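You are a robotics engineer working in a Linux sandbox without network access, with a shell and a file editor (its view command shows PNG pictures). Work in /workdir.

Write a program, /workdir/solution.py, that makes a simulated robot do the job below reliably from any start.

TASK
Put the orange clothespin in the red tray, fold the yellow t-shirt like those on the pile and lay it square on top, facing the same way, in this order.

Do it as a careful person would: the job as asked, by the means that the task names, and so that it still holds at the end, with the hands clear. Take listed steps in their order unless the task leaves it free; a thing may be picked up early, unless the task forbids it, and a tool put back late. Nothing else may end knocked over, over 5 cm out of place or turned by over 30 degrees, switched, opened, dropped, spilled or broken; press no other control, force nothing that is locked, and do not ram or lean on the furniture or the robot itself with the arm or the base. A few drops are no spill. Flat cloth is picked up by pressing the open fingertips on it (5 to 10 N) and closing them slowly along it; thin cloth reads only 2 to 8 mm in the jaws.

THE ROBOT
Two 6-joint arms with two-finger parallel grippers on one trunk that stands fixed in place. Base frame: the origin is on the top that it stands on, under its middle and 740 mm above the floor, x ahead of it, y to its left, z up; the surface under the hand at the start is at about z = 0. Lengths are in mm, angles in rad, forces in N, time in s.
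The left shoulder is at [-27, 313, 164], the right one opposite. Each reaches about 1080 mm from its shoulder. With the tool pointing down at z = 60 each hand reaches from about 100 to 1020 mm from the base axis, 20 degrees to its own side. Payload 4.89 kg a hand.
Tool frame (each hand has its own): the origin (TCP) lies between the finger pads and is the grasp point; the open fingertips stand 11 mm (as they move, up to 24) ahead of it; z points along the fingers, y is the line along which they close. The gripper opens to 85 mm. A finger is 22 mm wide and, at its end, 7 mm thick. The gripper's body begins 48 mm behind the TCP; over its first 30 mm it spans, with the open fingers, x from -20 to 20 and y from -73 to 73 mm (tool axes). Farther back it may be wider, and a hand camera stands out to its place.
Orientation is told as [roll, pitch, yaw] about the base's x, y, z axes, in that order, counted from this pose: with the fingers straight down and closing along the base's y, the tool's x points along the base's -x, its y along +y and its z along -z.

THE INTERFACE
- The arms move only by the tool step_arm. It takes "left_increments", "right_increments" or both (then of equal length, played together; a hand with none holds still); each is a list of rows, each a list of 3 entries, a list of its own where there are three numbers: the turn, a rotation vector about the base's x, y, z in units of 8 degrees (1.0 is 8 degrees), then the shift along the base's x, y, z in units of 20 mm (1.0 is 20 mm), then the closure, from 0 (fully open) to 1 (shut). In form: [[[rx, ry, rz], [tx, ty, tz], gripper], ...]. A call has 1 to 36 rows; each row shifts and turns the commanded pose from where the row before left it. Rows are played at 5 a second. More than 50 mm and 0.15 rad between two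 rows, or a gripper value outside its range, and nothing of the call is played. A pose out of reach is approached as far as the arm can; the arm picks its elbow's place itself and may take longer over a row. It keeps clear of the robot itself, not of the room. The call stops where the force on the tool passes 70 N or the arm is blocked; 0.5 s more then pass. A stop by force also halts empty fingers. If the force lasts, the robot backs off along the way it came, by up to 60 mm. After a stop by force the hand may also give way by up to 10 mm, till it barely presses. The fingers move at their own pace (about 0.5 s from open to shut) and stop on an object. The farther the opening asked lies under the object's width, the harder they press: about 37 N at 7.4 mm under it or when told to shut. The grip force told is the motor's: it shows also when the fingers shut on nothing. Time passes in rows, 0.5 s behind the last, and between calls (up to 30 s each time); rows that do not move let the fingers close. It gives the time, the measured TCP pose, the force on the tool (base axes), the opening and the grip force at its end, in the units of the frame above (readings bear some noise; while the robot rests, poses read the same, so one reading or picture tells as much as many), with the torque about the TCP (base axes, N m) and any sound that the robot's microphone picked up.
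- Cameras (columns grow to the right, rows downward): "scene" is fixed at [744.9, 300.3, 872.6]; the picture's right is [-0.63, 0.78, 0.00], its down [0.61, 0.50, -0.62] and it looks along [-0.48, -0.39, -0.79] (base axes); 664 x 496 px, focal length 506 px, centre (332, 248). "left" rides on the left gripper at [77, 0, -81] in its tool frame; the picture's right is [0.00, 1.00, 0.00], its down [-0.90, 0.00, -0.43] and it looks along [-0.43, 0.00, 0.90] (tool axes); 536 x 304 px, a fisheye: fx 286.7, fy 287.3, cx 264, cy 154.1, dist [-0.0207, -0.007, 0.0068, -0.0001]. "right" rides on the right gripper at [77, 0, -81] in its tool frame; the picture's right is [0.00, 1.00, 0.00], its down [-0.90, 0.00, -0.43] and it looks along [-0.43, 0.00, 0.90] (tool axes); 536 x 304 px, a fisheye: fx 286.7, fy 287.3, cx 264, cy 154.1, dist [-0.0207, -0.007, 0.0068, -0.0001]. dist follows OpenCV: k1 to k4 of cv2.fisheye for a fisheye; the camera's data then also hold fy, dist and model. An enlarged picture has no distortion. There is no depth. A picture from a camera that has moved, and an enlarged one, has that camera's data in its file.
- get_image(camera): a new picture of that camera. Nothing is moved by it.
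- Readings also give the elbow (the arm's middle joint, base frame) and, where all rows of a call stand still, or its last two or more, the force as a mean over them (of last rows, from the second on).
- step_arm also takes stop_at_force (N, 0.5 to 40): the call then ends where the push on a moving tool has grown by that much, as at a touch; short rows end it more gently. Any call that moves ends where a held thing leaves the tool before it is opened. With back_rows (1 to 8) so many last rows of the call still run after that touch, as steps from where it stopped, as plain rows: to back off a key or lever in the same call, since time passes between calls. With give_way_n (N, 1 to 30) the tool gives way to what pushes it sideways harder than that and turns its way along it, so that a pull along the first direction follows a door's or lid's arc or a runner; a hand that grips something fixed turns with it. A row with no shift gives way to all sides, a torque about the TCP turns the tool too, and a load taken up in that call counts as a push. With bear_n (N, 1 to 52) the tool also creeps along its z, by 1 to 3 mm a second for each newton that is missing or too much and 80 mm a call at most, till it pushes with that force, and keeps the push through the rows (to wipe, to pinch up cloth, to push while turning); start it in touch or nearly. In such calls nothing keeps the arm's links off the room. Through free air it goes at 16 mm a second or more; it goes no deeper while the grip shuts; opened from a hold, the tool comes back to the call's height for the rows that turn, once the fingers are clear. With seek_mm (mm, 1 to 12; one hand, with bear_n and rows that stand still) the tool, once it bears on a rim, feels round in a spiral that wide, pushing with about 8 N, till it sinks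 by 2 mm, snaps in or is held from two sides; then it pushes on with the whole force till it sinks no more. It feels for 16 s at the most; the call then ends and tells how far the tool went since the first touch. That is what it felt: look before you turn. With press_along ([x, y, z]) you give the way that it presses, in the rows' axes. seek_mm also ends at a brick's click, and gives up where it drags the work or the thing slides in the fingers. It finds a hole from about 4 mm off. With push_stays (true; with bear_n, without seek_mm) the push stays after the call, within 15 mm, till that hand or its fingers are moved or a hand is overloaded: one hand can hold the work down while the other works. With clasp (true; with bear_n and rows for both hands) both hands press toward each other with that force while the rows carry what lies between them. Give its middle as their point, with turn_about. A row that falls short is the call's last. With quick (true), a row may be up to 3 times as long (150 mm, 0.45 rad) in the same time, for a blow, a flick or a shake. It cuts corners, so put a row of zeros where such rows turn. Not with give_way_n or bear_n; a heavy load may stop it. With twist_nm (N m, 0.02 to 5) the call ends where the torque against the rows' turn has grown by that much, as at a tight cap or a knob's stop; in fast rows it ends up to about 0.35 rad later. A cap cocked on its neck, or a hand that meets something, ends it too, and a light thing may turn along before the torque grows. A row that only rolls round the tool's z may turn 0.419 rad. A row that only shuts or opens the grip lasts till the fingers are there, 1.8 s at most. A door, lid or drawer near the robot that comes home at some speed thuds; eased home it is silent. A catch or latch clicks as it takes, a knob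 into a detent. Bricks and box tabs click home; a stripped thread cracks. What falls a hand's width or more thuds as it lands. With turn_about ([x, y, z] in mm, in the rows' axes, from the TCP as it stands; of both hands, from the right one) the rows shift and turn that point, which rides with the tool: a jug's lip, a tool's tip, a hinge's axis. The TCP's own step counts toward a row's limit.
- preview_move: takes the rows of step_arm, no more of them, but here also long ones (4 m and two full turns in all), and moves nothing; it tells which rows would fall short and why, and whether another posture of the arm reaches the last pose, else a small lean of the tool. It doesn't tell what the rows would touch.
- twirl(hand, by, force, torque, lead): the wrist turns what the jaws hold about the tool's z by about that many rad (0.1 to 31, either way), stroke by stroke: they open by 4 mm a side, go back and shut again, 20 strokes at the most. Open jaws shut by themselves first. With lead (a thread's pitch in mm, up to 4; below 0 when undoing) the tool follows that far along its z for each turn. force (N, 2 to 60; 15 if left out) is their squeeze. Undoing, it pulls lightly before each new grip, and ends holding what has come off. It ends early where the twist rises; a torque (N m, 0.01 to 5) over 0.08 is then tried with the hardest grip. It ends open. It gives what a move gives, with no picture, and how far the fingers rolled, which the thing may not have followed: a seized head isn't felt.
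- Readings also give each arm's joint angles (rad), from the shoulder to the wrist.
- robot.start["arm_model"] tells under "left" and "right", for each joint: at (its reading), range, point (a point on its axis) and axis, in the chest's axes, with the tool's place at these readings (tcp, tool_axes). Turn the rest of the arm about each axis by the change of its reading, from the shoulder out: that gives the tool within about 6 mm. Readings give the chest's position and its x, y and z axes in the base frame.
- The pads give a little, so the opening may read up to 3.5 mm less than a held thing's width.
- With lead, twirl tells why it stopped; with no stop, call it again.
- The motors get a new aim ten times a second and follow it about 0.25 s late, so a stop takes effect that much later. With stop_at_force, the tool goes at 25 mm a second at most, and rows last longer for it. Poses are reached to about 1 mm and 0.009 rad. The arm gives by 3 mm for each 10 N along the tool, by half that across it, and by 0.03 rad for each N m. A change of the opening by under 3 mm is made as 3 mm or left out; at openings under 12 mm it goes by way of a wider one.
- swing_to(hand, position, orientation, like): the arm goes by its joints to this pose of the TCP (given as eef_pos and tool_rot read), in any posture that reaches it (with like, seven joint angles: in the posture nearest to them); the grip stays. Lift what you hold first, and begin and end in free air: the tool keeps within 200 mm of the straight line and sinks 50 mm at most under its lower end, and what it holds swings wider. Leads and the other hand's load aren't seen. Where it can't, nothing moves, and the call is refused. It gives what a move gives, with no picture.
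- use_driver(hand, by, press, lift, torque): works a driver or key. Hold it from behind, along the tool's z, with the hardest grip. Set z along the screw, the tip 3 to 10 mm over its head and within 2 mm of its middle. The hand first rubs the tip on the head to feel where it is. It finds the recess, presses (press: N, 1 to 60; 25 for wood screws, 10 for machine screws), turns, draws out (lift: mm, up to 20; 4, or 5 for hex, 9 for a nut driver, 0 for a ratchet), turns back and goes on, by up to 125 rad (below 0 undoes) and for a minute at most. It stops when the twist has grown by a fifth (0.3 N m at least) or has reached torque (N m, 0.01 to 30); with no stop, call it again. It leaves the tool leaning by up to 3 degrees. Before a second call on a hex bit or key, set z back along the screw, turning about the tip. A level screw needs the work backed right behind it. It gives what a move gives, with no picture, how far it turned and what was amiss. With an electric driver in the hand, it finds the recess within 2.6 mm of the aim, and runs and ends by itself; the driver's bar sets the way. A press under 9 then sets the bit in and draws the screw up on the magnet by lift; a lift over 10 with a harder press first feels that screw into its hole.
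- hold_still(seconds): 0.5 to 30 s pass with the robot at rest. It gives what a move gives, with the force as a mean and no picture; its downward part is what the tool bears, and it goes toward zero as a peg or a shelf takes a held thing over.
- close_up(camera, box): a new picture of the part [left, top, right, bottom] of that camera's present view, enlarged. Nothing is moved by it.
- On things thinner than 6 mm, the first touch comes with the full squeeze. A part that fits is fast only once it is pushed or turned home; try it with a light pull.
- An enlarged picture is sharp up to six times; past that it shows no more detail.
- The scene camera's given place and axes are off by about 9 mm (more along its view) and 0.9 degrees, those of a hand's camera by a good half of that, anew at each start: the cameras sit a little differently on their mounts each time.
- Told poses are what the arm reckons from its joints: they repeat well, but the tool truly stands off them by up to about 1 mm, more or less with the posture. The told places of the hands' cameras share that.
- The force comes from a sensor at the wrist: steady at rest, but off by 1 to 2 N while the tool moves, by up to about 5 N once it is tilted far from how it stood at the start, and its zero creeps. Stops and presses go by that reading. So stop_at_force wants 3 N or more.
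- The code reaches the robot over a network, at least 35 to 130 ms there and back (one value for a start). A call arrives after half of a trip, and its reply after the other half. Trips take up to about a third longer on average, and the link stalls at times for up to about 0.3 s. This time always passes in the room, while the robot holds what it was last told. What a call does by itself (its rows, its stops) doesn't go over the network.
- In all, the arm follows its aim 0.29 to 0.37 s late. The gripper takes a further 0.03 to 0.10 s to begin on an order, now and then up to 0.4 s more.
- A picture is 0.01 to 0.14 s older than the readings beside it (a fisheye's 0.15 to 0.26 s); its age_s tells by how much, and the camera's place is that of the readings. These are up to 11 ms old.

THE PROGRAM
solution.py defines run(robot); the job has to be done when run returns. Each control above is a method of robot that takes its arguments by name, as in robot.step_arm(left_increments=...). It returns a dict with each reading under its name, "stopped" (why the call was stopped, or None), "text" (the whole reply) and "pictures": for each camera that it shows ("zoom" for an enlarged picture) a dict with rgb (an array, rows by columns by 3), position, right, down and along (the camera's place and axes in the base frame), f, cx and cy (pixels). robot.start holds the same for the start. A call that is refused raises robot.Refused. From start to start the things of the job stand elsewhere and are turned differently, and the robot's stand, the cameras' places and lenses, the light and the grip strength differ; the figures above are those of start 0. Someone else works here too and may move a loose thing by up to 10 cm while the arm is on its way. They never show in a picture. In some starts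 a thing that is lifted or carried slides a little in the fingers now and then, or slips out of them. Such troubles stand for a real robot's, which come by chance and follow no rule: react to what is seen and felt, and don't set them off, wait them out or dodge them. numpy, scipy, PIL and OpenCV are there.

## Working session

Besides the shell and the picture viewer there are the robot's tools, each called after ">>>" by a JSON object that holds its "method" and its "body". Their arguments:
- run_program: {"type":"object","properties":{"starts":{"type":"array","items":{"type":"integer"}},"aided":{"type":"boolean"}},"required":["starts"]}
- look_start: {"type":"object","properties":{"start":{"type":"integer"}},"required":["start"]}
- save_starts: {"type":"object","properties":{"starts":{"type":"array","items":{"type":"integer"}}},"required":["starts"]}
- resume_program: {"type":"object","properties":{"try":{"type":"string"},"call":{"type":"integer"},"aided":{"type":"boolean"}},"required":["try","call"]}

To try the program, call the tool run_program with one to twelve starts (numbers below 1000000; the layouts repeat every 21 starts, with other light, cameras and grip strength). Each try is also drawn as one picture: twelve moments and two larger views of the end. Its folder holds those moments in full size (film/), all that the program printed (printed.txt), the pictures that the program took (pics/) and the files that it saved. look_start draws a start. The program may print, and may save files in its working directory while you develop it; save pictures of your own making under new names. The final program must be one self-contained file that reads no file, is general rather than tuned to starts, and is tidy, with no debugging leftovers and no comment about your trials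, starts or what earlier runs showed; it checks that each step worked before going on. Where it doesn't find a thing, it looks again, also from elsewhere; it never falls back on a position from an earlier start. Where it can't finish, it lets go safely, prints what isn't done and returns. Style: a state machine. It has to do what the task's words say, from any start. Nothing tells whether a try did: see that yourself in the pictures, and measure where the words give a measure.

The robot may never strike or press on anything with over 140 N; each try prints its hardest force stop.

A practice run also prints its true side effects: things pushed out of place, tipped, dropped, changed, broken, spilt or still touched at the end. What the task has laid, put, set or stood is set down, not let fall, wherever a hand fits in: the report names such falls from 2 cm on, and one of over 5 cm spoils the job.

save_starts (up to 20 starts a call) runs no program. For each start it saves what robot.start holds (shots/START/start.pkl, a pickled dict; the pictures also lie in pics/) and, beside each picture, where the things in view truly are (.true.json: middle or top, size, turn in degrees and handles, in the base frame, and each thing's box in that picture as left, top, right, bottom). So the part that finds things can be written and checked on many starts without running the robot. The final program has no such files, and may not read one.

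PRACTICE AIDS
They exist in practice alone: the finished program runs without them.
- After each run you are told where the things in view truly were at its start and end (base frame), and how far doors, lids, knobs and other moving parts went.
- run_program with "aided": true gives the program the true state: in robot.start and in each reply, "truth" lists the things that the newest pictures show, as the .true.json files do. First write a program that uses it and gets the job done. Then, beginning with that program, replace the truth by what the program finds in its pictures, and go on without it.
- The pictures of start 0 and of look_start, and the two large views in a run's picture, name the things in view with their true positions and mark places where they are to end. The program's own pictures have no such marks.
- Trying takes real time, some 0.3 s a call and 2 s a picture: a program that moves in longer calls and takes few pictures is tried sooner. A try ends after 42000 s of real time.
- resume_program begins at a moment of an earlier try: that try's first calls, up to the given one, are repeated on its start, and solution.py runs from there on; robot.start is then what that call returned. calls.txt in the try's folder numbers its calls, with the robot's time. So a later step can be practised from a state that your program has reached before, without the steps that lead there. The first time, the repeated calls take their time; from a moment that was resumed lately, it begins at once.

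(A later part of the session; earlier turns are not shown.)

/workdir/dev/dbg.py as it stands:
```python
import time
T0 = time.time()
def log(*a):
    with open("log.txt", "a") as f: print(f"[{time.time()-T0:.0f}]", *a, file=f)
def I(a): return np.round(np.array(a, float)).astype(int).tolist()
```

View /workdir/view/a.png

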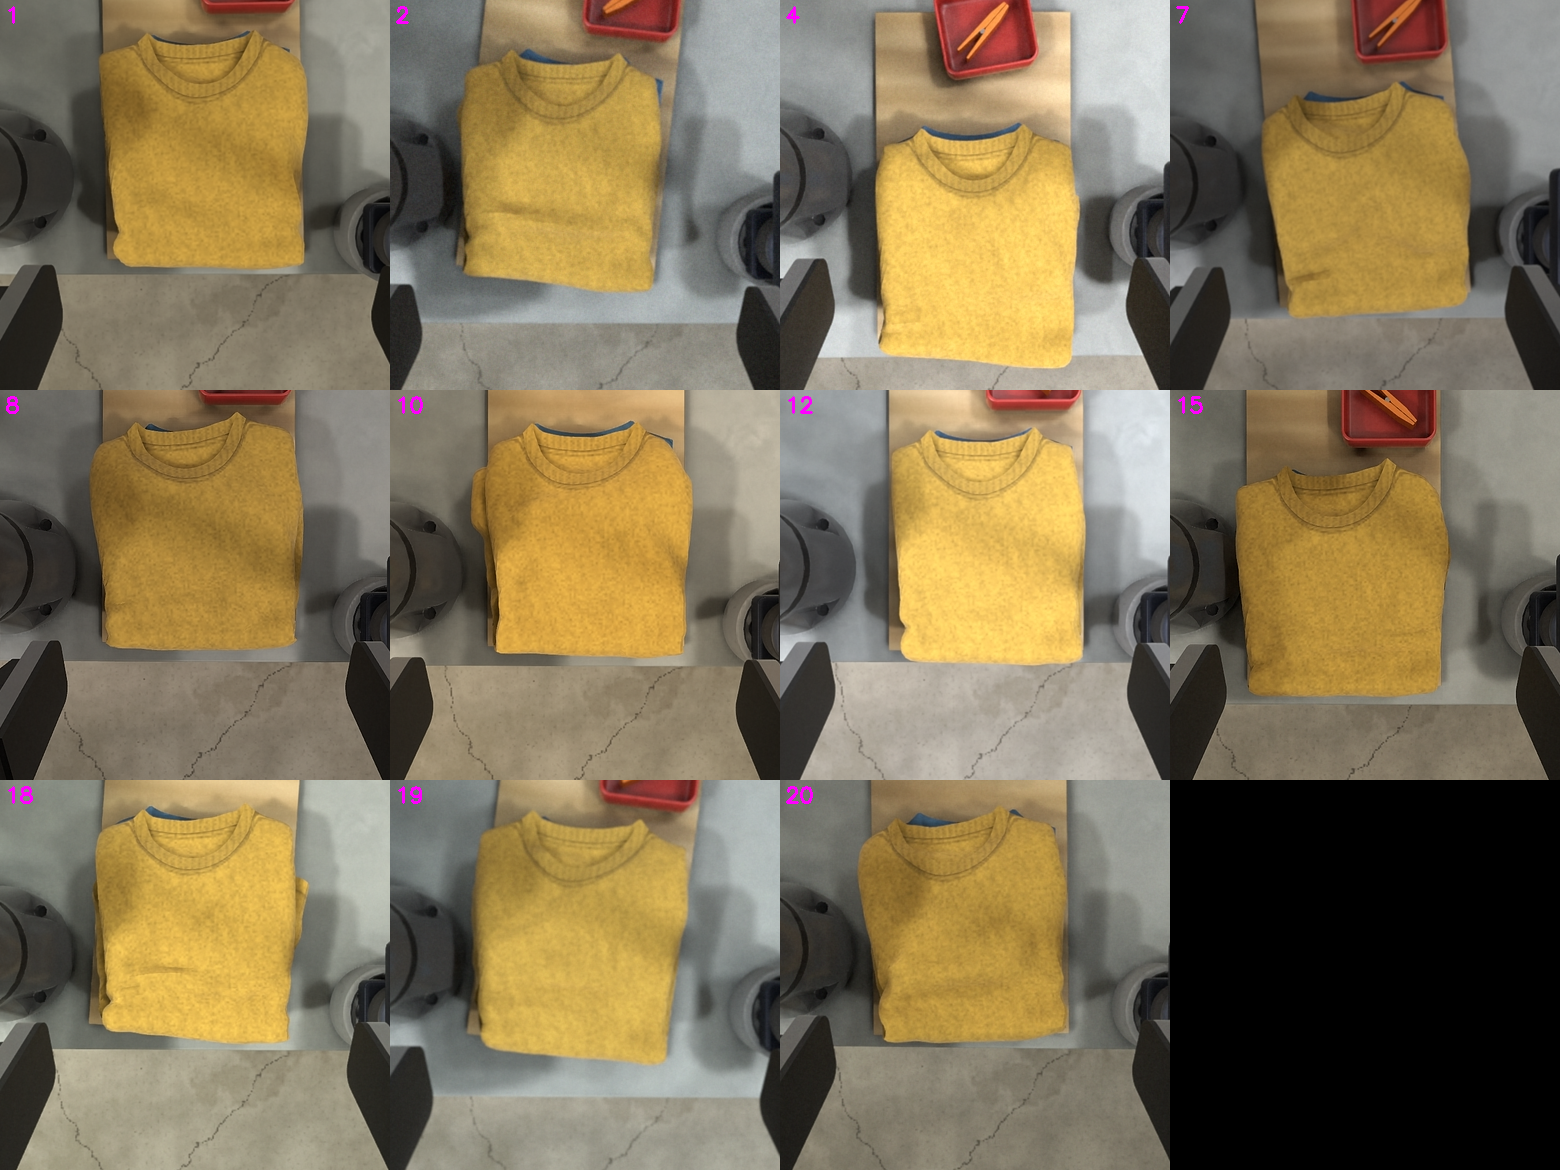

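```bash
cd /workdir && ls && wc -l src/*.py && cat tools/build.sh && cat src/p0_head.py src/p1_arms.py
```

```text
dev
pics
runs
shots
solution.py
src
start0
tools
view
  110 src/p0_head.py
  173 src/p1_arms.py
  135 src/p2_eye.py
  190 src/p3_find.py
  464 src/p4_job.py
 1072 total
#!/bin/bash
cd /workdir; cat src/p0*.py dev/dbg.py src/p[1-9]*.py "$@" > solution.py; python3 -c "exec(open('solution.py').read())"
"""Clothespin into the tray, then the t-shirt folded and laid on the pile.

Lengths are in mm and angles in rad, in the robot's base frame. On the shirt, u runs from the
neck to the hem and v across it. The left hand's camera watches the tray, the clothespin and
the pile; the right hand's camera watches the shirt.
"""
import itertools
import math
from collections import Counter
from contextlib import suppress
from dataclasses import dataclass

import cv2
import numpy as np
from scipy.optimize import least_squares
from scipy.spatial.transform import Rotation

HANDS = ("left", "right")
SIDE = {"left": 1, "right": -1}
SHOULDER = {"left": np.array([60.0, 420.0]), "right": np.array([60.0, -420.0])}
TOOL_DOWN = np.diag([-1.0, 1.0, -1.0])
CAMERA_ON_TOOL = np.array([77.0, 0.0, -81.0])
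CAMERA_PITCH = 0.4445
AHEAD, LEFTWARD = np.array([1.0, 0.0]), np.array([0.0, 1.0])
BOARD_TOP, TRAY_FLOOR, TRAY_RIM, PIN_HEIGHT = 11.0, 4.0, 41.0, 16.0


class Setback(Exception):
    """A step did not work; the job looks again and goes on from what it sees."""


# ---------------------------------------------------------------- plane geometry

def unit(v):
    return np.asarray(v, float) / np.linalg.norm(v)


def perp(v):
    return np.array([-v[1], v[0]])


def direction(a):
    return np.array([math.cos(a), math.sin(a)])


def angle(v):
    return math.atan2(v[1], v[0])


def wrap(a):
    return (a + math.pi) % (2 * math.pi) - math.pi


def distance(a, b):
    return float(np.linalg.norm(np.asarray(a)[:2] - np.asarray(b)[:2]))


@dataclass
class Frame:
    """Axes on the table: u from the origin along `u`, v to the left of that."""
    origin: np.ndarray
    u: np.ndarray

    @property
    def v(self):
        return perp(self.u)

    def at(self, u, v=0.0):
        return self.origin + u * self.u + v * self.v

    def local(self, points):
        return (np.asarray(points) - self.origin) @ np.array([self.u, self.v]).T


@dataclass
class Box(Frame):
    """A rectangle about the origin, with its length along u."""
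    length: float
    width: float

    def corners(self):
        return np.array([self.at(a * self.length / 2, b * self.width / 2)
                         for a, b in ((1, 1), (1, -1), (-1, -1), (-1, 1))])


def box_around(points, along=None):
    """The least rectangle round the points; u runs along its longer side, or nearest to `along`."""
    centre, _, degrees = cv2.minAreaRect(np.float32(points))
    ways = [direction(math.radians(degrees + 90 * k)) for k in range(4)]
    u = max(ways, key=lambda way: np.ptp(points @ way) if along is None else way @ along)
    return Box(np.array(centre), u, np.ptp(points @ u), np.ptp(points @ perp(u)))


def area(outline):
    return cv2.contourArea(np.float32(outline))


def hull(points):
    return cv2.convexHull(np.float32(points))[:, 0]


def depth_in(outline, point):
    """How far the point lies inside the outline; negative outside."""
    return cv2.pointPolygonTest(np.float32(outline), (float(point[0]), float(point[1])), True)


def farthest(points, way):
    return points[np.argmax(points @ way)]


# ---------------------------------------------------------------- poses of a hand

def pose(xy, z, yaw, lean=(0.0, 0.0), width=0.0):
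    """The point between the fingertips, the yaw, the lean (towards where the wrist is shifted)
    and the opening. Poses are interpolated as plain vectors."""
    return np.array([xy[0], xy[1], z, yaw, lean[0], lean[1], width], float)


def moved(p, xy=(0.0, 0.0), z=0.0, width=None):
    return pose(p[:2] + xy, p[2] + z, p[3], p[4:6], p[6] if width is None else width)


def turn_of(p):
    return Rotation.from_rotvec([-p[5], p[4], 0]) * Rotation.from_rotvec([0, 0, p[3]])


def axes_of(p):
    return turn_of(p).as_matrix() @ TOOL_DOWN


def tips_ahead(width):
    """How far the fingertips stand ahead of the TCP: they swing on links as they close."""
    return 24 - 57.15 * (0.9947 - math.sqrt(1 - (width / 114.3 - 0.103) ** 2))


def tcp_of(p):
    return p[:3] - tips_ahead(p[6]) * axes_of(p)[:, 2]


def resting(p, z):
    """The pose, at the height where the lowest corner of a fingertip is at z."""
    slope = np.abs(axes_of(p)[2])
    return moved(p, z=z - p[2] + 11 * slope[0] + (p[6] / 2 + 7) * slope[1])


def backed(p, way):
    """The pose drawn back along the fingers."""
    back = -way * axes_of(p)[:, 2]
    return moved(p, back[:2], back[2])


def heading(hand, xy):
    """The way the arm points with its wrist over xy; the wrist turns half a turn either way of it."""
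    way = np.asarray(xy)[:2] - SHOULDER[hand]
    return angle(way) + SIDE[hand] * math.asin(min(1.0, 133 / np.linalg.norm(way)))


def yaw_closing(hand, xy, closing):
    """Of the two yaws that close the fingers along this line, the one nearer the arm's heading."""
    middle = heading(hand, xy)
    return middle + wrap(2 * (angle(closing) - math.pi / 2 - middle)) / 2


def view_pose(target, height, yaw=0.0, tilt=0.0):
    """The open hand with its camera aimed at the target, `tilt` off the vertical."""
    p = pose((0, 0), 0, yaw, (CAMERA_PITCH - tilt) * direction(yaw), 85)
    eye = np.asarray(target)[:2] - height * math.tan(tilt) * direction(yaw)
    p[:3] = [*eye, height] - axes_of(p) @ (CAMERA_ON_TOOL - [0, 0, tips_ahead(85)])
    return p


def pinch_path(inner, outward, width, yaw, thickness, roll=(0.0, 0.0)):
    """Poses that close the jaws over an edge: one finger stays on the cloth at `inner`, the other
    slides in along the table from `width` farther out."""
    path = []
    for opening in np.linspace(width, 0, math.ceil(width / 9.5) + 1):
        pitch = min(0.4, math.asin(thickness / max(opening, 12)))
        middle = inner + outward * (0.12 * (width - opening) + opening / 2 * math.cos(pitch))
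        path.append(resting(pose(middle, 0, yaw, pitch * outward + roll, opening), -2.0))
    return path


def both(make):
    """{hand: make(hand, side)}, where side is 1 for the left hand and -1 for the right."""
    return {hand: make(hand, SIDE[hand]) for hand in HANDS}


def in_turn(*stations):
    """Paths of both hands through these pairs of poses."""
    return both(lambda hand, _: [station[hand] for station in stations])


# ---------------------------------------------------------------- the arms

class Arms:
    """Moves the hands along paths ({hand: [poses]}) and keeps track of where they were sent."""

    def __init__(self, robot):
        self.robot, self.readings = robot, dict(robot.start)
        self.at = both(lambda hand, _: self.measured(hand, min(85.0, self.opening(hand))))

    def opening(self, hand):
        return self.readings[hand + "_grip_width"]

    def measured(self, hand, width):
        turn = Rotation.from_euler("xyz", self.readings[hand + "_tool_rot"])
        up = turn.apply([0, 0, 1])
        lean = up[:2] / np.sinc(math.acos(min(1.0, up[2])) / math.pi)
        yaw = (Rotation.from_rotvec([lean[1], -lean[0], 0]) * turn).as_rotvec()[2]
        joints = self.readings[hand + "_joint angles"]
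        unwound = SIDE[hand] * (joints[6] - joints[0])
        p = pose((0, 0), 0, unwound + wrap(yaw - unwound), lean, width)
        p[:3] = self.readings[hand + "_eef_pos"] + tips_ahead(width) * axes_of(p)[:, 2]
        return p

    def rows(self, paths, step, turn):
        """Rows of at most `step` mm and `turn` rad, equally many for each hand."""
        def row(a, b):
            return [((turn_of(b) * turn_of(a).inv()).as_rotvec() / math.radians(8)).tolist(),
                    ((tcp_of(b) - tcp_of(a)) / 20).tolist(), float(np.clip(1 - b[6] / 85, 0, 1))]

        def size(r):
            return max(np.linalg.norm(r[0]) * math.radians(8) / turn, np.linalg.norm(r[1]) * 20 / step)

        rows = {hand: [] for hand in paths}
        for leg in zip(*[zip([self.at[hand]] + path, path) for hand, path in paths.items()]):
            count, excess = 0, 1.1
            while excess > 1:
                count = max(count + 1, math.ceil(count * excess))
                stations = [np.linspace(a, b, count + 1) for a, b in leg]
                parts = [[row(a, b) for a, b in zip(s, s[1:])] for s in stations]
                excess = max(size(r) for part in parts for r in part)
            for hand, part in zip(paths, parts):
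                rows[hand] += part
        return rows

    def play(self, paths, step, turn, **options):
        """Plays the paths; returns why they were cut short, or None."""
        rows, trouble = self.rows(paths, step, turn), None
        for first in range(0, len(next(iter(rows.values()))), 36):
            part = {hand + "_increments": rows[hand][first:first + 36] for hand in paths}
            reply = self.robot.step_arm(**part, **options)
            self.readings.update(reply)
            trouble = reply["stopped"] or ("out of reach" if "out of reach" in reply["text"] else None)
            if trouble:
                break
        for hand, path in paths.items():
            self.at[hand] = self.measured(hand, path[-1][6]) if trouble else path[-1]
        return trouble

    def move(self, paths, step=48.0):
        trouble = self.play(paths, step, 0.145)
        if trouble:
            raise Setback(f"a move was cut short ({trouble})")

    def travel(self, paths):
        """A fast move through free air that ends at rest."""
        trouble = self.play({hand: path + [path[-1]] * 3 for hand, path in paths.items()}, 95, 0.3, quick=True)
        for hand in paths:
            self.at[hand] = self.measured(hand, self.at[hand][6])
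        if trouble:
            raise Setback(f"a move was cut short ({trouble})")

    def touch(self, hand, depth):
        """Lowers the hand gently till it meets something; tells whether it did."""
        return self.play({hand: [moved(self.at[hand], z=-depth)]}, 2.0, 0.145, stop_at_force=4) is not None

    def first_in_reach(self, choices):
        """The first of these paths that the arms can follow."""
        for paths in choices:
            ever_longer = (self.rows(paths, 40 * k, 0.15 * k) for k in range(1, 20))
            rows = next(rows for rows in ever_longer if all(len(part) <= 36 for part in rows.values()))
            reply = self.robot.preview_move(**{hand + "_increments": rows[hand] for hand in paths})
            if "fall short" not in reply["text"]:
                return paths
        raise Setback("no posture reaches there")

    def picture(self, hand, half=150):
        reply = self.robot.close_up(camera=hand, box=[264 - half, 154 - half, 264 + half, 154 + half])
        self.readings.update(reply)
        return reply["pictures"]["zoom"]
```

```bash
cd /workdir && cat src/p4_job.py
```

```text
# ---------------------------------------------------------------- the job

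OUTLOOKS = {
    "left": [view_pose(spot, 520) for spot in ((280, 220), (450, 150), (450, 380), (330, 20))],
    "right": [view_pose(spot, 560) for spot in ((520, -420), (500, -150), (330, -450), (450, 0))],
}
CALIBRATION_VIEWS = ((450, 0.0, 0.0), (340, 1.45, 0.44), (320, -0.25, 0.1), (340, -1.6, 0.44))
PILE_APPROACH = view_pose((230, 200), 470, -2.3)
PILE_VIEWS = [view_pose(spot, 470, -math.pi) for spot in ((60, 200), (0, 170), (150, 170))]
REST = {"left": pose((480, 380), 300, 0, width=85), "right": pose((500, -430), 330, 0, width=85)}
LEFT_LEANS = ((-0.1, 0), (-0.3, 0), (-0.45, 0), (-0.58, 0), (-0.45, -0.12), (-0.58, -0.15), (-0.55, -0.3))
RIGHT_LEANS = ((0.25, 0), (0.45, 0), (0.62, 0), (0.5, 0.15), (0.68, 0.28))
RETREAT = {"place_pin": "pick_pin", "check_pin": "pick_pin"}


class Job:
    """The state machine. Each state looks, checks what the last one left, acts and names the next."""

    def __init__(self, robot):
        self.arms = Arms(robot)
        self.mount = both(lambda *_: np.zeros(6))
        self.grey = both(lambda *_: np.zeros(2))
        self.left_to_do = ["put the clothespin in the tray", "fold the t-shirt", "lay it square on the pile"]
        self.table_edge = self.board = self.tray = self.pin = self.pile = self.pile_level = None
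        self.shirt_at = self.hem_way = self.body = self.length = None

    def run(self):
        state, visits = "look_around", Counter()
        while state != "done" and visits[state] < 7 and sum(visits.values()) < 40:
            visits[state] += 1
            try:
                state = getattr(self, state)()
            except (Setback, self.arms.robot.Refused) as trouble:
                print(f"{state}: {trouble}")
                self.let_go()
                state = RETREAT.get(state, state)
        self.withdraw()
        print("Not done: " + ", ".join(self.left_to_do) if self.left_to_do else "Done.")

    # ------------------------------------------------------------ shared moves

    def view(self, hand):
        return View(self.arms.picture(hand), self.mount[hand], self.grey[hand])

    def search(self, hand, name, find, poses):
        """Looks from one pose after another till `find` finds the thing; gives it and the view."""
        for p in poses:
            with suppress(Setback):
                self.arms.travel({hand: [p]})
            view = self.view(hand)
            thing = find(view)
            if thing is not None:
                return thing, view
        raise Setback(f"the {name} is not in sight")

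    def survey(self, height, yaw, level=4.0, tilt=0.12):
        """The shirt's outline from above, with the left hand out of the way."""
        arms, overhead = self.arms, view_pose(self.shirt_at, height, yaw, tilt)
        risen = both(lambda hand, _: moved(arms.at[hand], z=max(1.0, 140 - arms.at[hand][2])))
        with suppress(Setback):
            arms.travel(in_turn(risen, {"left": REST["left"], "right": overhead}))
        outline, view = self.search("right", "t-shirt", lambda view: find_shirt(view, self.table_edge, level),
                                    [overhead] + OUTLOOKS["right"])
        self.shirt_at = box_around(outline).origin
        return outline, view

    def pinch(self, grips, outline, level=4.0, follow=True):
        """Pinches the cloth along these paths, after a close look at each spot."""
        arms = self.arms
        arms.travel({hand: [backed(path[0], 110)] for hand, path in grips.items()})
        aimed = {}
        for hand, path in grips.items():
            shift, fit = drift(self.view(hand), outline, path[0][:2], level)
            log("drift", hand, I(path[0][:2]), shift, round(fit, 2))
            if fit < 0.6 or np.abs(shift).max() > 18:
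                raise Setback("the t-shirt is not where it was")
            aimed[hand] = [moved(p, shift * follow) for p in path]
        count = max(map(len, aimed.values())) + 1
        arms.move({hand: [moved(path[0], z=z) for z in (42, 14, 5, 0)] + (path + [path[-1]] * count)[:count]
                   for hand, path in aimed.items()}, 42)
        self.check_hold(grips)

    def check_hold(self, hands):
        log("hold", [(h, self.arms.opening(h), I(self.arms.readings[h + "_wrist_force"])) for h in hands])
        for hand in hands:
            if self.arms.opening(hand) < 0.8:
                raise Setback(f"the {hand} hand holds no cloth")

    def release(self, hands, away, width=28):
        """Opens the jaws and draws them off the cloth's edge along `away`."""
        steps = ((0.25, 2, width - 2), (0.28, 3, width), (0.8, 18, width), (1.1, 50, width))
        self.arms.move({hand: [moved(self.arms.at[hand], share * away, z, opening) for share, z, opening in steps]
                        for hand in hands}, 40)

    def let_go(self):
        """Sets down whatever the hands hold, opens them and lifts them clear."""
        arms = self.arms
        with suppress(Setback):
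            shut = [hand for hand in HANDS if arms.at[hand][6] < 5]
            if shut:
                arms.play({hand: [moved(arms.at[hand], z=min(0.0, 70 - arms.at[hand][2]))] for hand in shut}, 40, 0.145)
                for hand in shut:
                    if arms.opening(hand) > 0.8 and arms.at[hand][2] > 12:
                        arms.touch(hand, arms.at[hand][2] - 10)
                arms.move({hand: [moved(arms.at[hand], z=2, width=30), moved(arms.at[hand], z=4, width=32)]
                           for hand in shut})
            arms.travel(both(lambda hand, _: [moved(arms.at[hand], z=max(0.0, 150 - arms.at[hand][2]))]))

    def withdraw(self):
        with suppress(Setback, self.arms.robot.Refused):
            self.arms.travel(in_turn(REST))

    # ------------------------------------------------------------ getting to know the table

    def look_around(self):
        arms = self.arms
        arms.travel(both(lambda hand, _: [moved(arms.at[hand], z=60), OUTLOOKS[hand][0]]))
        first = both(lambda hand, _: arms.picture(hand))
        self.grey = both(lambda hand, _: table_tint([first[hand]]))
        self.table_edge = find_table_edge(View(first["right"]))
        self.tray, _ = self.search("left", "tray", find_tray, OUTLOOKS["left"])
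        heap, _ = self.search("right", "t-shirt", lambda view: find_shirt(view, self.table_edge), OUTLOOKS["right"])
        self.shirt_at = box_around(heap).origin
        spots = both(lambda hand, _: np.maximum({"left": self.tray.origin, "right": self.shirt_at}[hand], (290, -600)))
        pictures = both(lambda *_: [])
        for station in CALIBRATION_VIEWS:
            with suppress(Setback):
                arms.travel(both(lambda hand, _: [view_pose(spots[hand], *station)]))
            for hand in HANDS:
                pictures[hand].append(arms.picture(hand))
        for hand in HANDS:
            self.grey[hand] = table_tint(pictures[hand])
            self.mount[hand], support = calibrate(pictures[hand], spots[hand])
            log("mount", hand, self.mount[hand].round(4).tolist(), support, self.grey[hand].round(2))
            if support < 40:
                raise Setback(f"the {hand} camera's views do not agree")
        self.table_edge = find_table_edge(View(first["right"], self.mount["right"]))
        arms.travel({"left": [PILE_APPROACH], "right": [REST["right"]]})
        rough, view = self.search("left", "pile", lambda view: find_pile(view, 50), PILE_VIEWS)
        views = [view] + [View(p, self.mount["left"], self.grey["left"]) for p in pictures["left"]]
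        self.pile_level = level_of(views, "blue", rough.origin)
        self.pile = find_pile(view, self.pile_level) or rough
        log("edge", self.table_edge, "pile", self.pile_level, I(self.pile.origin), round(math.degrees(angle(self.pile.u)), 1), I([self.pile.length, self.pile.width]))
        arms.travel({"left": [PILE_APPROACH]})
        return "pick_pin"

    # ------------------------------------------------------------ the clothespin

    def look_at_tray(self):
        overhead = view_pose(np.maximum(self.tray.origin, (280, -100)), 420)
        self.tray, view = self.search("left", "tray", find_tray, [overhead] + OUTLOOKS["left"])
        board = find_board(view)
        self.board = self.pile.corners() if board is None else board
        return view

    def over_board(self, points):
        return any(depth_in(self.board, point) > -2 for point in points)

    def pin_grip(self, pin):
        """A pose that straddles the pin at table height, leaning off the arm's base as far as needed."""
        outward = unit(pin.origin - SHOULDER["left"])
        yaw = yaw_closing("left", pin.origin, pin.v)
        other = yaw - math.copysign(math.pi, yaw - heading("left", pin.origin))
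        leans = [(0, 0), 0.25 * np.sign(outward @ pin.u) * pin.u, 0.25 * outward, 0.4 * outward, 0.55 * outward]
        grips = [resting(pose(pin.origin, 0, y, lean, 30), 2) for lean in leans for y in (yaw, other)]
        return self.arms.first_in_reach({"left": [backed(grip, 170), backed(grip, 85), grip]} for grip in grips)["left"]

    def pick_pin(self):
        arms = self.arms
        pin = find_pin(self.look_at_tray()) or self.search("left", "clothespin", find_pin, OUTLOOKS["left"])[0]
        for attempt in range(4):
            high, hover, grip = self.pin_grip(pin)
            arms.travel({"left": [hover] if attempt else [high, hover]})
            level = PIN_HEIGHT + BOARD_TOP * np.mean([self.over_board([pin.at(u)]) for u in (-30, 0, 30)])
            aim, pin = pin, find_pin(self.view("left"), level - 3)
            if pin is None:
                raise Setback("the clothespin is not where it was")
            log("pin", I(pin.origin), round(math.degrees(angle(pin.u))), I([pin.length, pin.width]), "lean", grip[3:6].round(2), level)
            if distance(pin.origin, aim.origin) < 8 and abs(pin.u @ aim.v) < 0.1:
                break
        fingers = {side: [pin.at(u, side * v) for u in (-11, 11) for v in (7, 22)] for side in (1, -1)}
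        on_board = [side for side in (1, -1) if self.over_board(fingers[side])]
        grip = resting(moved(grip, pin.origin - grip[:2]), BOARD_TOP + 1.5 if on_board else 2.0)
        arms.move({"left": [moved(grip, z=55), moved(grip, z=30)]}, 30)
        if arms.touch("left", 30):
            arms.move({"left": [moved(arms.at["left"], z=2)]})
            if arms.at["left"][2] > grip[2] + 12:
                raise Setback("the fingers met something above the clothespin")
        arms.move({"left": [moved(arms.at["left"], width=w) for w in (20, 10, 0, 0)]})
        log("gripped", arms.opening("left"), I(arms.at["left"][:3]), on_board, I(arms.readings["left_wrist_force"]))
        if len(on_board) == 1 and all(depth_in(self.board, pin.at(u)) < 2 for u in (-33, 0, 33)):
            clear = moved(arms.at["left"], -25 * on_board[0] * pin.v, 1)
            arms.move({"left": [clear, moved(clear, width=28), moved(clear, width=30), moved(clear, z=60, width=30)]}, 20)
            return "pick_pin"
        arms.move({"left": [moved(arms.at["left"], z=TRAY_RIM + 22 - arms.at["left"][2])]}, 20)
        if arms.opening("left") < 5:
            raise Setback("the clothespin is not in the hand")
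        self.pin = pin
        return "place_pin"

    def pin_over_tray(self, held):
        """The pose that holds the pin along a diagonal of the tray, over its middle."""
        def along(way):
            turn = wrap(angle(way) - angle(self.pin.u))
            spun = Frame(np.zeros(2), direction(-turn))
            middle = self.tray.origin - spun.local(self.pin.origin - held[:2])
            return pose(middle, held[2], held[3] + turn, spun.local(held[4:6]))

        choices = [along(a * self.tray.u + b * self.tray.v) for a in (1, -1) for b in (0.85, -0.85)]
        choices.sort(key=lambda p: abs(p[3] - held[3]))
        return self.arms.first_in_reach({"left": [p, moved(p, z=-45)]} for p in choices)["left"][0]

    def place_pin(self):
        arms = self.arms
        for _ in range(4):
            held = arms.at["left"]
            goal = self.pin_over_tray(held)
            spun = Frame(np.zeros(2), direction(held[3] - goal[3]))
            self.pin.origin, self.pin.u = goal[:2] + spun.local(self.pin.origin - held[:2]), spun.local(self.pin.u)
            arms.move({"left": [goal] * 3}, 30)
            view = self.view("left")
            if arms.opening("left") < 5:
                raise Setback("the clothespin slipped out")
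            pin, tray = find_pin(view, goal[2] + 10), find_tray(view)
            log("over tray", I(goal[:3]), pin and (I(pin.origin), I([pin.length, pin.width])), tray and (I(tray.origin), I([tray.length, tray.width])), I(self.tray.origin), arms.opening("left"))
            if pin is not None:
                self.pin.origin = pin.origin
            if tray is None:
                higher = [pose(goal[:2] + 40 * direction(goal[3]), 200, goal[3], 0.3 * direction(goal[3]))]
                tray, _ = self.search("left", "tray", find_tray, higher + [moved(p, width=0) for p in OUTLOOKS["left"]])
                arms.move({"left": [goal]})
            self.tray = tray
            if distance(self.pin.origin, tray.origin) < 6:
                break
        floor = TRAY_FLOOR + BOARD_TOP * self.over_board([self.tray.origin])
        arms.move({"left": [resting(arms.at["left"], floor + 28)]}, 20)
        arms.touch("left", 24)
        log("set down", I(arms.at["left"][:3]), I(arms.readings["left_wrist_force"]))
        down = arms.at["left"]
        arms.move({"left": [moved(down, width=20), moved(down, width=26), moved(down, width=26), moved(down, z=70, width=26)]}, 25)
        return "check_pin"

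    def check_pin(self):
        pin = find_pin(self.look_at_tray())
        if pin is None or min(depth_in(self.tray.corners(), pin.at(u)) for u in (-30, 30)) < 2:
            raise Setback("the clothespin is not in the tray")
        self.left_to_do.pop(0)
        return "spread"

    # ------------------------------------------------------------ laying the shirt out

    def clutter(self):
        return hull(np.vstack([self.board, self.tray.corners(), self.pile.corners()]))

    def take_cuffs(self, outline):
        """The left hand goes first; close to its base, the right arm makes room meanwhile."""
        arms, cuffs = self.arms, find_cuffs(outline)
        across = unit(cuffs["left"] - cuffs["right"])
        grips = {hand: [resting(pose(cuffs[hand], 0, angle(across) - math.pi, lean * across, width), -1.5)
                        for width in (62, 47, 31, 16, 0)] for hand, lean in (("left", 0.35), ("right", -0.2))}
        hover = both(lambda hand, _: backed(grips[hand][0], 110))

        def plan(waiting, tilt):
            gripping = moved(grips["left"][-1], z=12)
            gripping[4] += tilt
            overhead = moved(hover["right"], z=waiting[2] - hover["right"][2])
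            lift = (0.35 * (480 - cuffs["left"][0]), 0)
            return {"left": [pose((420, 100), 300, -1.2, width=62), moved(hover["left"], (60, 120), 80), hover["left"],
                             grips["left"][0], gripping, gripping, gripping, moved(gripping, lift, 48)],
                    "right": [waiting] * 5 + [overhead, grips["right"][0], moved(grips["right"][-1], lift, 60)]}

        parked = pose((540, -220), 400, 0, width=62)
        paths = arms.first_in_reach(plan(*choice) for choice in ((hover["right"], 0), (parked, 0.45), (parked, 0.7)))
        log("cuffs", I(list(cuffs.values())), "tilt", paths["left"][4][4].round(2), I(paths["right"][0][:3]))
        arms.travel({hand: path[:3] for hand, path in paths.items()})
        self.pinch({"left": grips["left"]}, outline, 12, follow=False)
        arms.move({hand: path[4:6] for hand, path in paths.items()})
        self.pinch({"right": grips["right"]}, outline, 12, follow=False)
        arms.move({hand: path[-1:] for hand, path in paths.items()})

    def spread(self):
        """Hangs the shirt up by its cuffs and draws it over the table, so that the hem lies open."""
        arms = self.arms
        self.take_cuffs(self.survey(450, 0, 8, 0)[0])
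        far = min(670, self.table_edge - 38)
        near = max(290, far - 345)
        middle = min(-200, self.clutter()[:, 1].min() - 240)

        def stretched(x, z, half):
            return both(lambda _, side: pose((x, middle + side * half), z, -math.pi / 2, (0, side * 0.45)))

        arms.move(in_turn(stretched(480, 400, 150), stretched(440, 400, 200)))
        self.check_hold(HANDS)
        arms.move(in_turn(stretched(near + 55, 390, 228), stretched(near, 310, 228), stretched(far, 15, 228)))
        arms.move(both(lambda hand, side: [moved(arms.at[hand], width=45), moved(arms.at[hand], z=1, width=45),
                                           moved(arms.at[hand], (0, side * 30), 50, 45)]))
        self.shirt_at, self.hem_way = np.array([far - 140, middle]), -AHEAD
        return "lay_flat"

    def lay_flat(self):
        """Hangs the shirt up by its hem and draws it out flat, its front to the table."""
        arms = self.arms
        outline, _ = self.survey(560, max(0.0, angle(self.hem_way * np.sign(self.hem_way[0]))))
        hem = find_hem(outline, self.hem_way)
        if hem is None:
            print("lay_flat: the hem does not lie open")
            return "spread"
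        across = unit(hem["left"] - hem["right"])
        forward = -perp(across)
        outward = forward * np.sign(forward @ self.hem_way)
        self.pinch(both(lambda hand, side: pinch_path(hem[hand] - 23 * outward - side * 12 * across, outward, 38,
                                                      angle(across) - math.pi, 1.0)), outline)
        held = Frame((arms.at["left"][:2] + arms.at["right"][:2]) / 2, forward)
        half = distance(arms.at["left"], arms.at["right"]) / 2 + 2
        place = place_to_fold(self.table_edge, self.clutter())
        log("place", I(place.origin), round(math.degrees(angle(place.u))), "hem", I(list(hem.values())))

        def stretched(frame, u, z, lean):
            return both(lambda _, side: pose(frame.at(u, side * half), z, angle(frame.u) - math.pi / 2, lean * frame.u))

        hanging = Frame(np.array([330.0, min(-165.0, held.origin[1])]), forward)
        arms.move(in_turn(stretched(held, 0, 80, 0), stretched(hanging, 0, 465, 0.2)), 40)
        self.check_hold(HANDS)
        arms.move(in_turn(stretched(place, -105, 465, 0.5)), 25)
        arms.move(in_turn(stretched(place, -70, 415, 0.5), stretched(place, 383, 35, 0.2), stretched(place, 408, 13, 0.1)), 40)
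        self.release(HANDS, 20 * place.u, 30)
        self.shirt_at, self.hem_way = place.at(215), place.u
        return "check_flat"

    def check_flat(self):
        outline, view = self.survey(580, angle(self.hem_way))
        found = flat_axes(outline, self.hem_way)
        if found is None or lies_face_up(view, found[0]):
            print("check_flat: the t-shirt does not lie flat on its front")
            return "lay_flat"
        self.body, self.length = found
        log("flat", I(self.body.origin), round(math.degrees(angle(self.body.u))), round(self.length))
        return "fold_side"

    # ------------------------------------------------------------ folding

    def fold_side(self):
        """Folds in whatever lies beyond the pile's width, one side at a time."""
        arms, body, crease = self.arms, self.body, self.pile.width / 2 + 2
        outline, _ = self.survey(560, angle(body.u))
        if min(depth_in(outline, body.at(u, v)) for u in (45, self.length - 35) for v in (-55, 55)) < 0:
            print("fold_side: the t-shirt no longer lies as it was laid")
            return "check_flat"
        for side in (1, -1):
            out = side * body.v
            local = body.local(outline) * (1, side)
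            corner = farthest(local, np.array([0.6, 1]))
            sleeve = np.array([100, edges_at(local, 100)[1]])
            flaps = {"left": (corner - (20, 0), 30, 1.0), "right": (sleeve, 38, 2.0)}
            grips = {}
            for hand, ((u, reach), depth, thickness) in flaps.items():
                if reach > crease + 28:
                    depth = min(depth, reach - crease - 10)
                    inner = body.at(u, side * (reach - depth))
                    grips[hand] = pinch_path(inner, out, depth + 13, yaw_closing(hand, inner, out), thickness)
            log("side", side, I(corner), I(sleeve), list(grips))
            if grips:
                break
        else:
            return "fold_in_half"
        self.pinch(grips, outline)

        def arc(start):
            radius = (start[:2] - body.origin) @ out - crease - 3
            return [pose(start[:2] - radius * (1 - math.cos(math.pi * t)) * out,
                         3 + 0.88 * radius * math.sin(math.pi * t) + 9 * t, start[3], (1 - t) * start[4:6] - 0.3 * t * out)
                    for t in np.linspace(0, 1, 11)[1:]]

        arms.move({hand: arc(arms.at[hand]) for hand in grips})
        log("folded", [arms.opening(h) for h in grips])
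        self.release(grips, -35 * out)
        return "fold_side"

    def pinch_end(self, shirt, outline, depth, thickness, roll=0.0):
        """Pinches both corners of the folded shirt's far end."""
        local = shirt.local(outline)
        sides = edges_at(local, shirt.length / 2 - 35)

        def grip(_, side):
            v = sides[side > 0] - side * 22
            end = local[np.abs(local[:, 1] - v) < 11, 0].max()
            return pinch_path(shirt.at(end - depth, v), shirt.u, depth + 15, angle(shirt.u) - side * math.pi / 2,
                              thickness, side * roll * shirt.v)

        self.pinch(both(grip), outline, 2 * thickness)

    def fold_in_half(self):
        arms = self.arms
        outline, _ = self.survey(520, angle(self.body.u), 6)
        strip = folded_box(outline, self.body.u)
        log("strip", I(self.body.local(strip.origin)), I([strip.length, strip.width]))
        self.pinch_end(strip, outline, 24, 2.0, 0.12)
        hem_at = np.clip(2 * self.pile.length + 24 - strip.length, 15, 35)

        def arc(hand, side):
            start = arms.at[hand]
            radius = (strip.local(start[:2])[0] + strip.length / 2 - hem_at - 33) / 2
            return [pose(start[:2] - radius * (1 - math.cos(math.pi * t)) * strip.u,
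                         5 + 0.85 * radius * math.sin(math.pi * t) + 18 * t, start[3],
                         (0.1 - 0.4 * t) * strip.u + 0.12 * side * strip.v)
                    for t in np.linspace(0, 1, 14)[1:]]

        arms.move(both(arc))
        log("halved", [arms.opening(h) for h in HANDS])
        self.release(HANDS, -24 * strip.u)
        self.shirt_at = strip.at(115 - strip.length / 2)
        return "carry"

    # ------------------------------------------------------------ onto the pile

    def carry(self):
        """Lifts the folded shirt by its fold and lays it on the pile, collar first, which turns it face up."""
        arms, pile, top = self.arms, self.pile, self.pile_level
        outline, _ = self.survey(420, angle(self.body.u), 14)
        shirt = folded_box(outline, self.body.u)
        log("package", I([shirt.length, shirt.width]))
        if abs(shirt.length - pile.length) > 60:
            print("carry: the t-shirt is not folded in half")
            return "fold_in_half"
        self.pinch_end(shirt, outline, 40, 6.0)
        held = Frame((arms.at["left"][:2] + arms.at["right"][:2]) / 2, shirt.u)
        offsets = both(lambda hand, side: shirt.local(arms.at[hand][:2])[1] + side)
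        held.origin = shirt.at(shirt.local(held.origin)[0])

        def holding(frame, u, z, leans=((0, 0), (0, 0))):
            return both(lambda hand, side: pose(frame.at(u, offsets[hand]), z, angle(frame.u) - side * math.pi / 2,
                                                np.array(leans[side < 0]) @ [frame.u, frame.v]))

        apart = ((0.0, 0.08), (0.0, -0.08))
        arms.move(in_turn(holding(held, -30, 90), holding(held, -110, 200, apart), holding(held, -120, 280, apart)), 45)
        self.check_hold(HANDS)
        rear = 27 - shirt.length / 2
        way = ((rear + 280, 238), (rear + 224, 223), (rear + 209, 203), (rear + 29, 53), (rear, 34), (rear - 30, 62))
        choices = sorted(itertools.product(LEFT_LEANS, RIGHT_LEANS), key=lambda leans: np.abs(leans).sum(axis=0) @ (1, 3))
        paths = arms.first_in_reach(in_turn(*[holding(pile, u, top + z, leans) for u, z in way]) for leans in choices)
        log("leans", [pile.local(pile.origin + paths[h][0][4:6]).round(2) for h in HANDS])
        arms.move({hand: path[:2] for hand, path in paths.items()}, 40)
        self.check_hold(HANDS)
        arms.move({hand: path[2:5] for hand, path in paths.items()}, 25)
        log("placed", [arms.opening(h) for h in HANDS])
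        self.release(HANDS, -24 * pile.u, 32)
        self.left_to_do = self.left_to_do[-1:]
        return "check_pile"

    def check_pile(self):
        arms = self.arms
        risen = both(lambda hand, _: moved(arms.at[hand], 60 * self.pile.u, 130))
        arms.travel(in_turn(risen, {"left": moved(risen["left"], (120, 0), 100), "right": moved(risen["right"], (220, -200), 60)}))
        arms.travel({"left": [PILE_APPROACH], "right": [REST["right"]]})
        outline, _ = self.search("left", "t-shirt", lambda view: find_shirt(view, self.table_edge, self.pile_level + 30), PILE_VIEWS)
        shirt = folded_box(outline, self.pile.u)
        log("on pile", I(self.pile.local(shirt.origin)), round(math.degrees(angle(shirt.u) - angle(self.pile.u)), 1), I([shirt.length, shirt.width]), I(self.pile.local(outline).min(0)), I(self.pile.local(outline).max(0)))
        arms.travel({"left": [PILE_APPROACH]})
        self.left_to_do = []
        return "done"


def run(robot):
    Job(robot).run()
```

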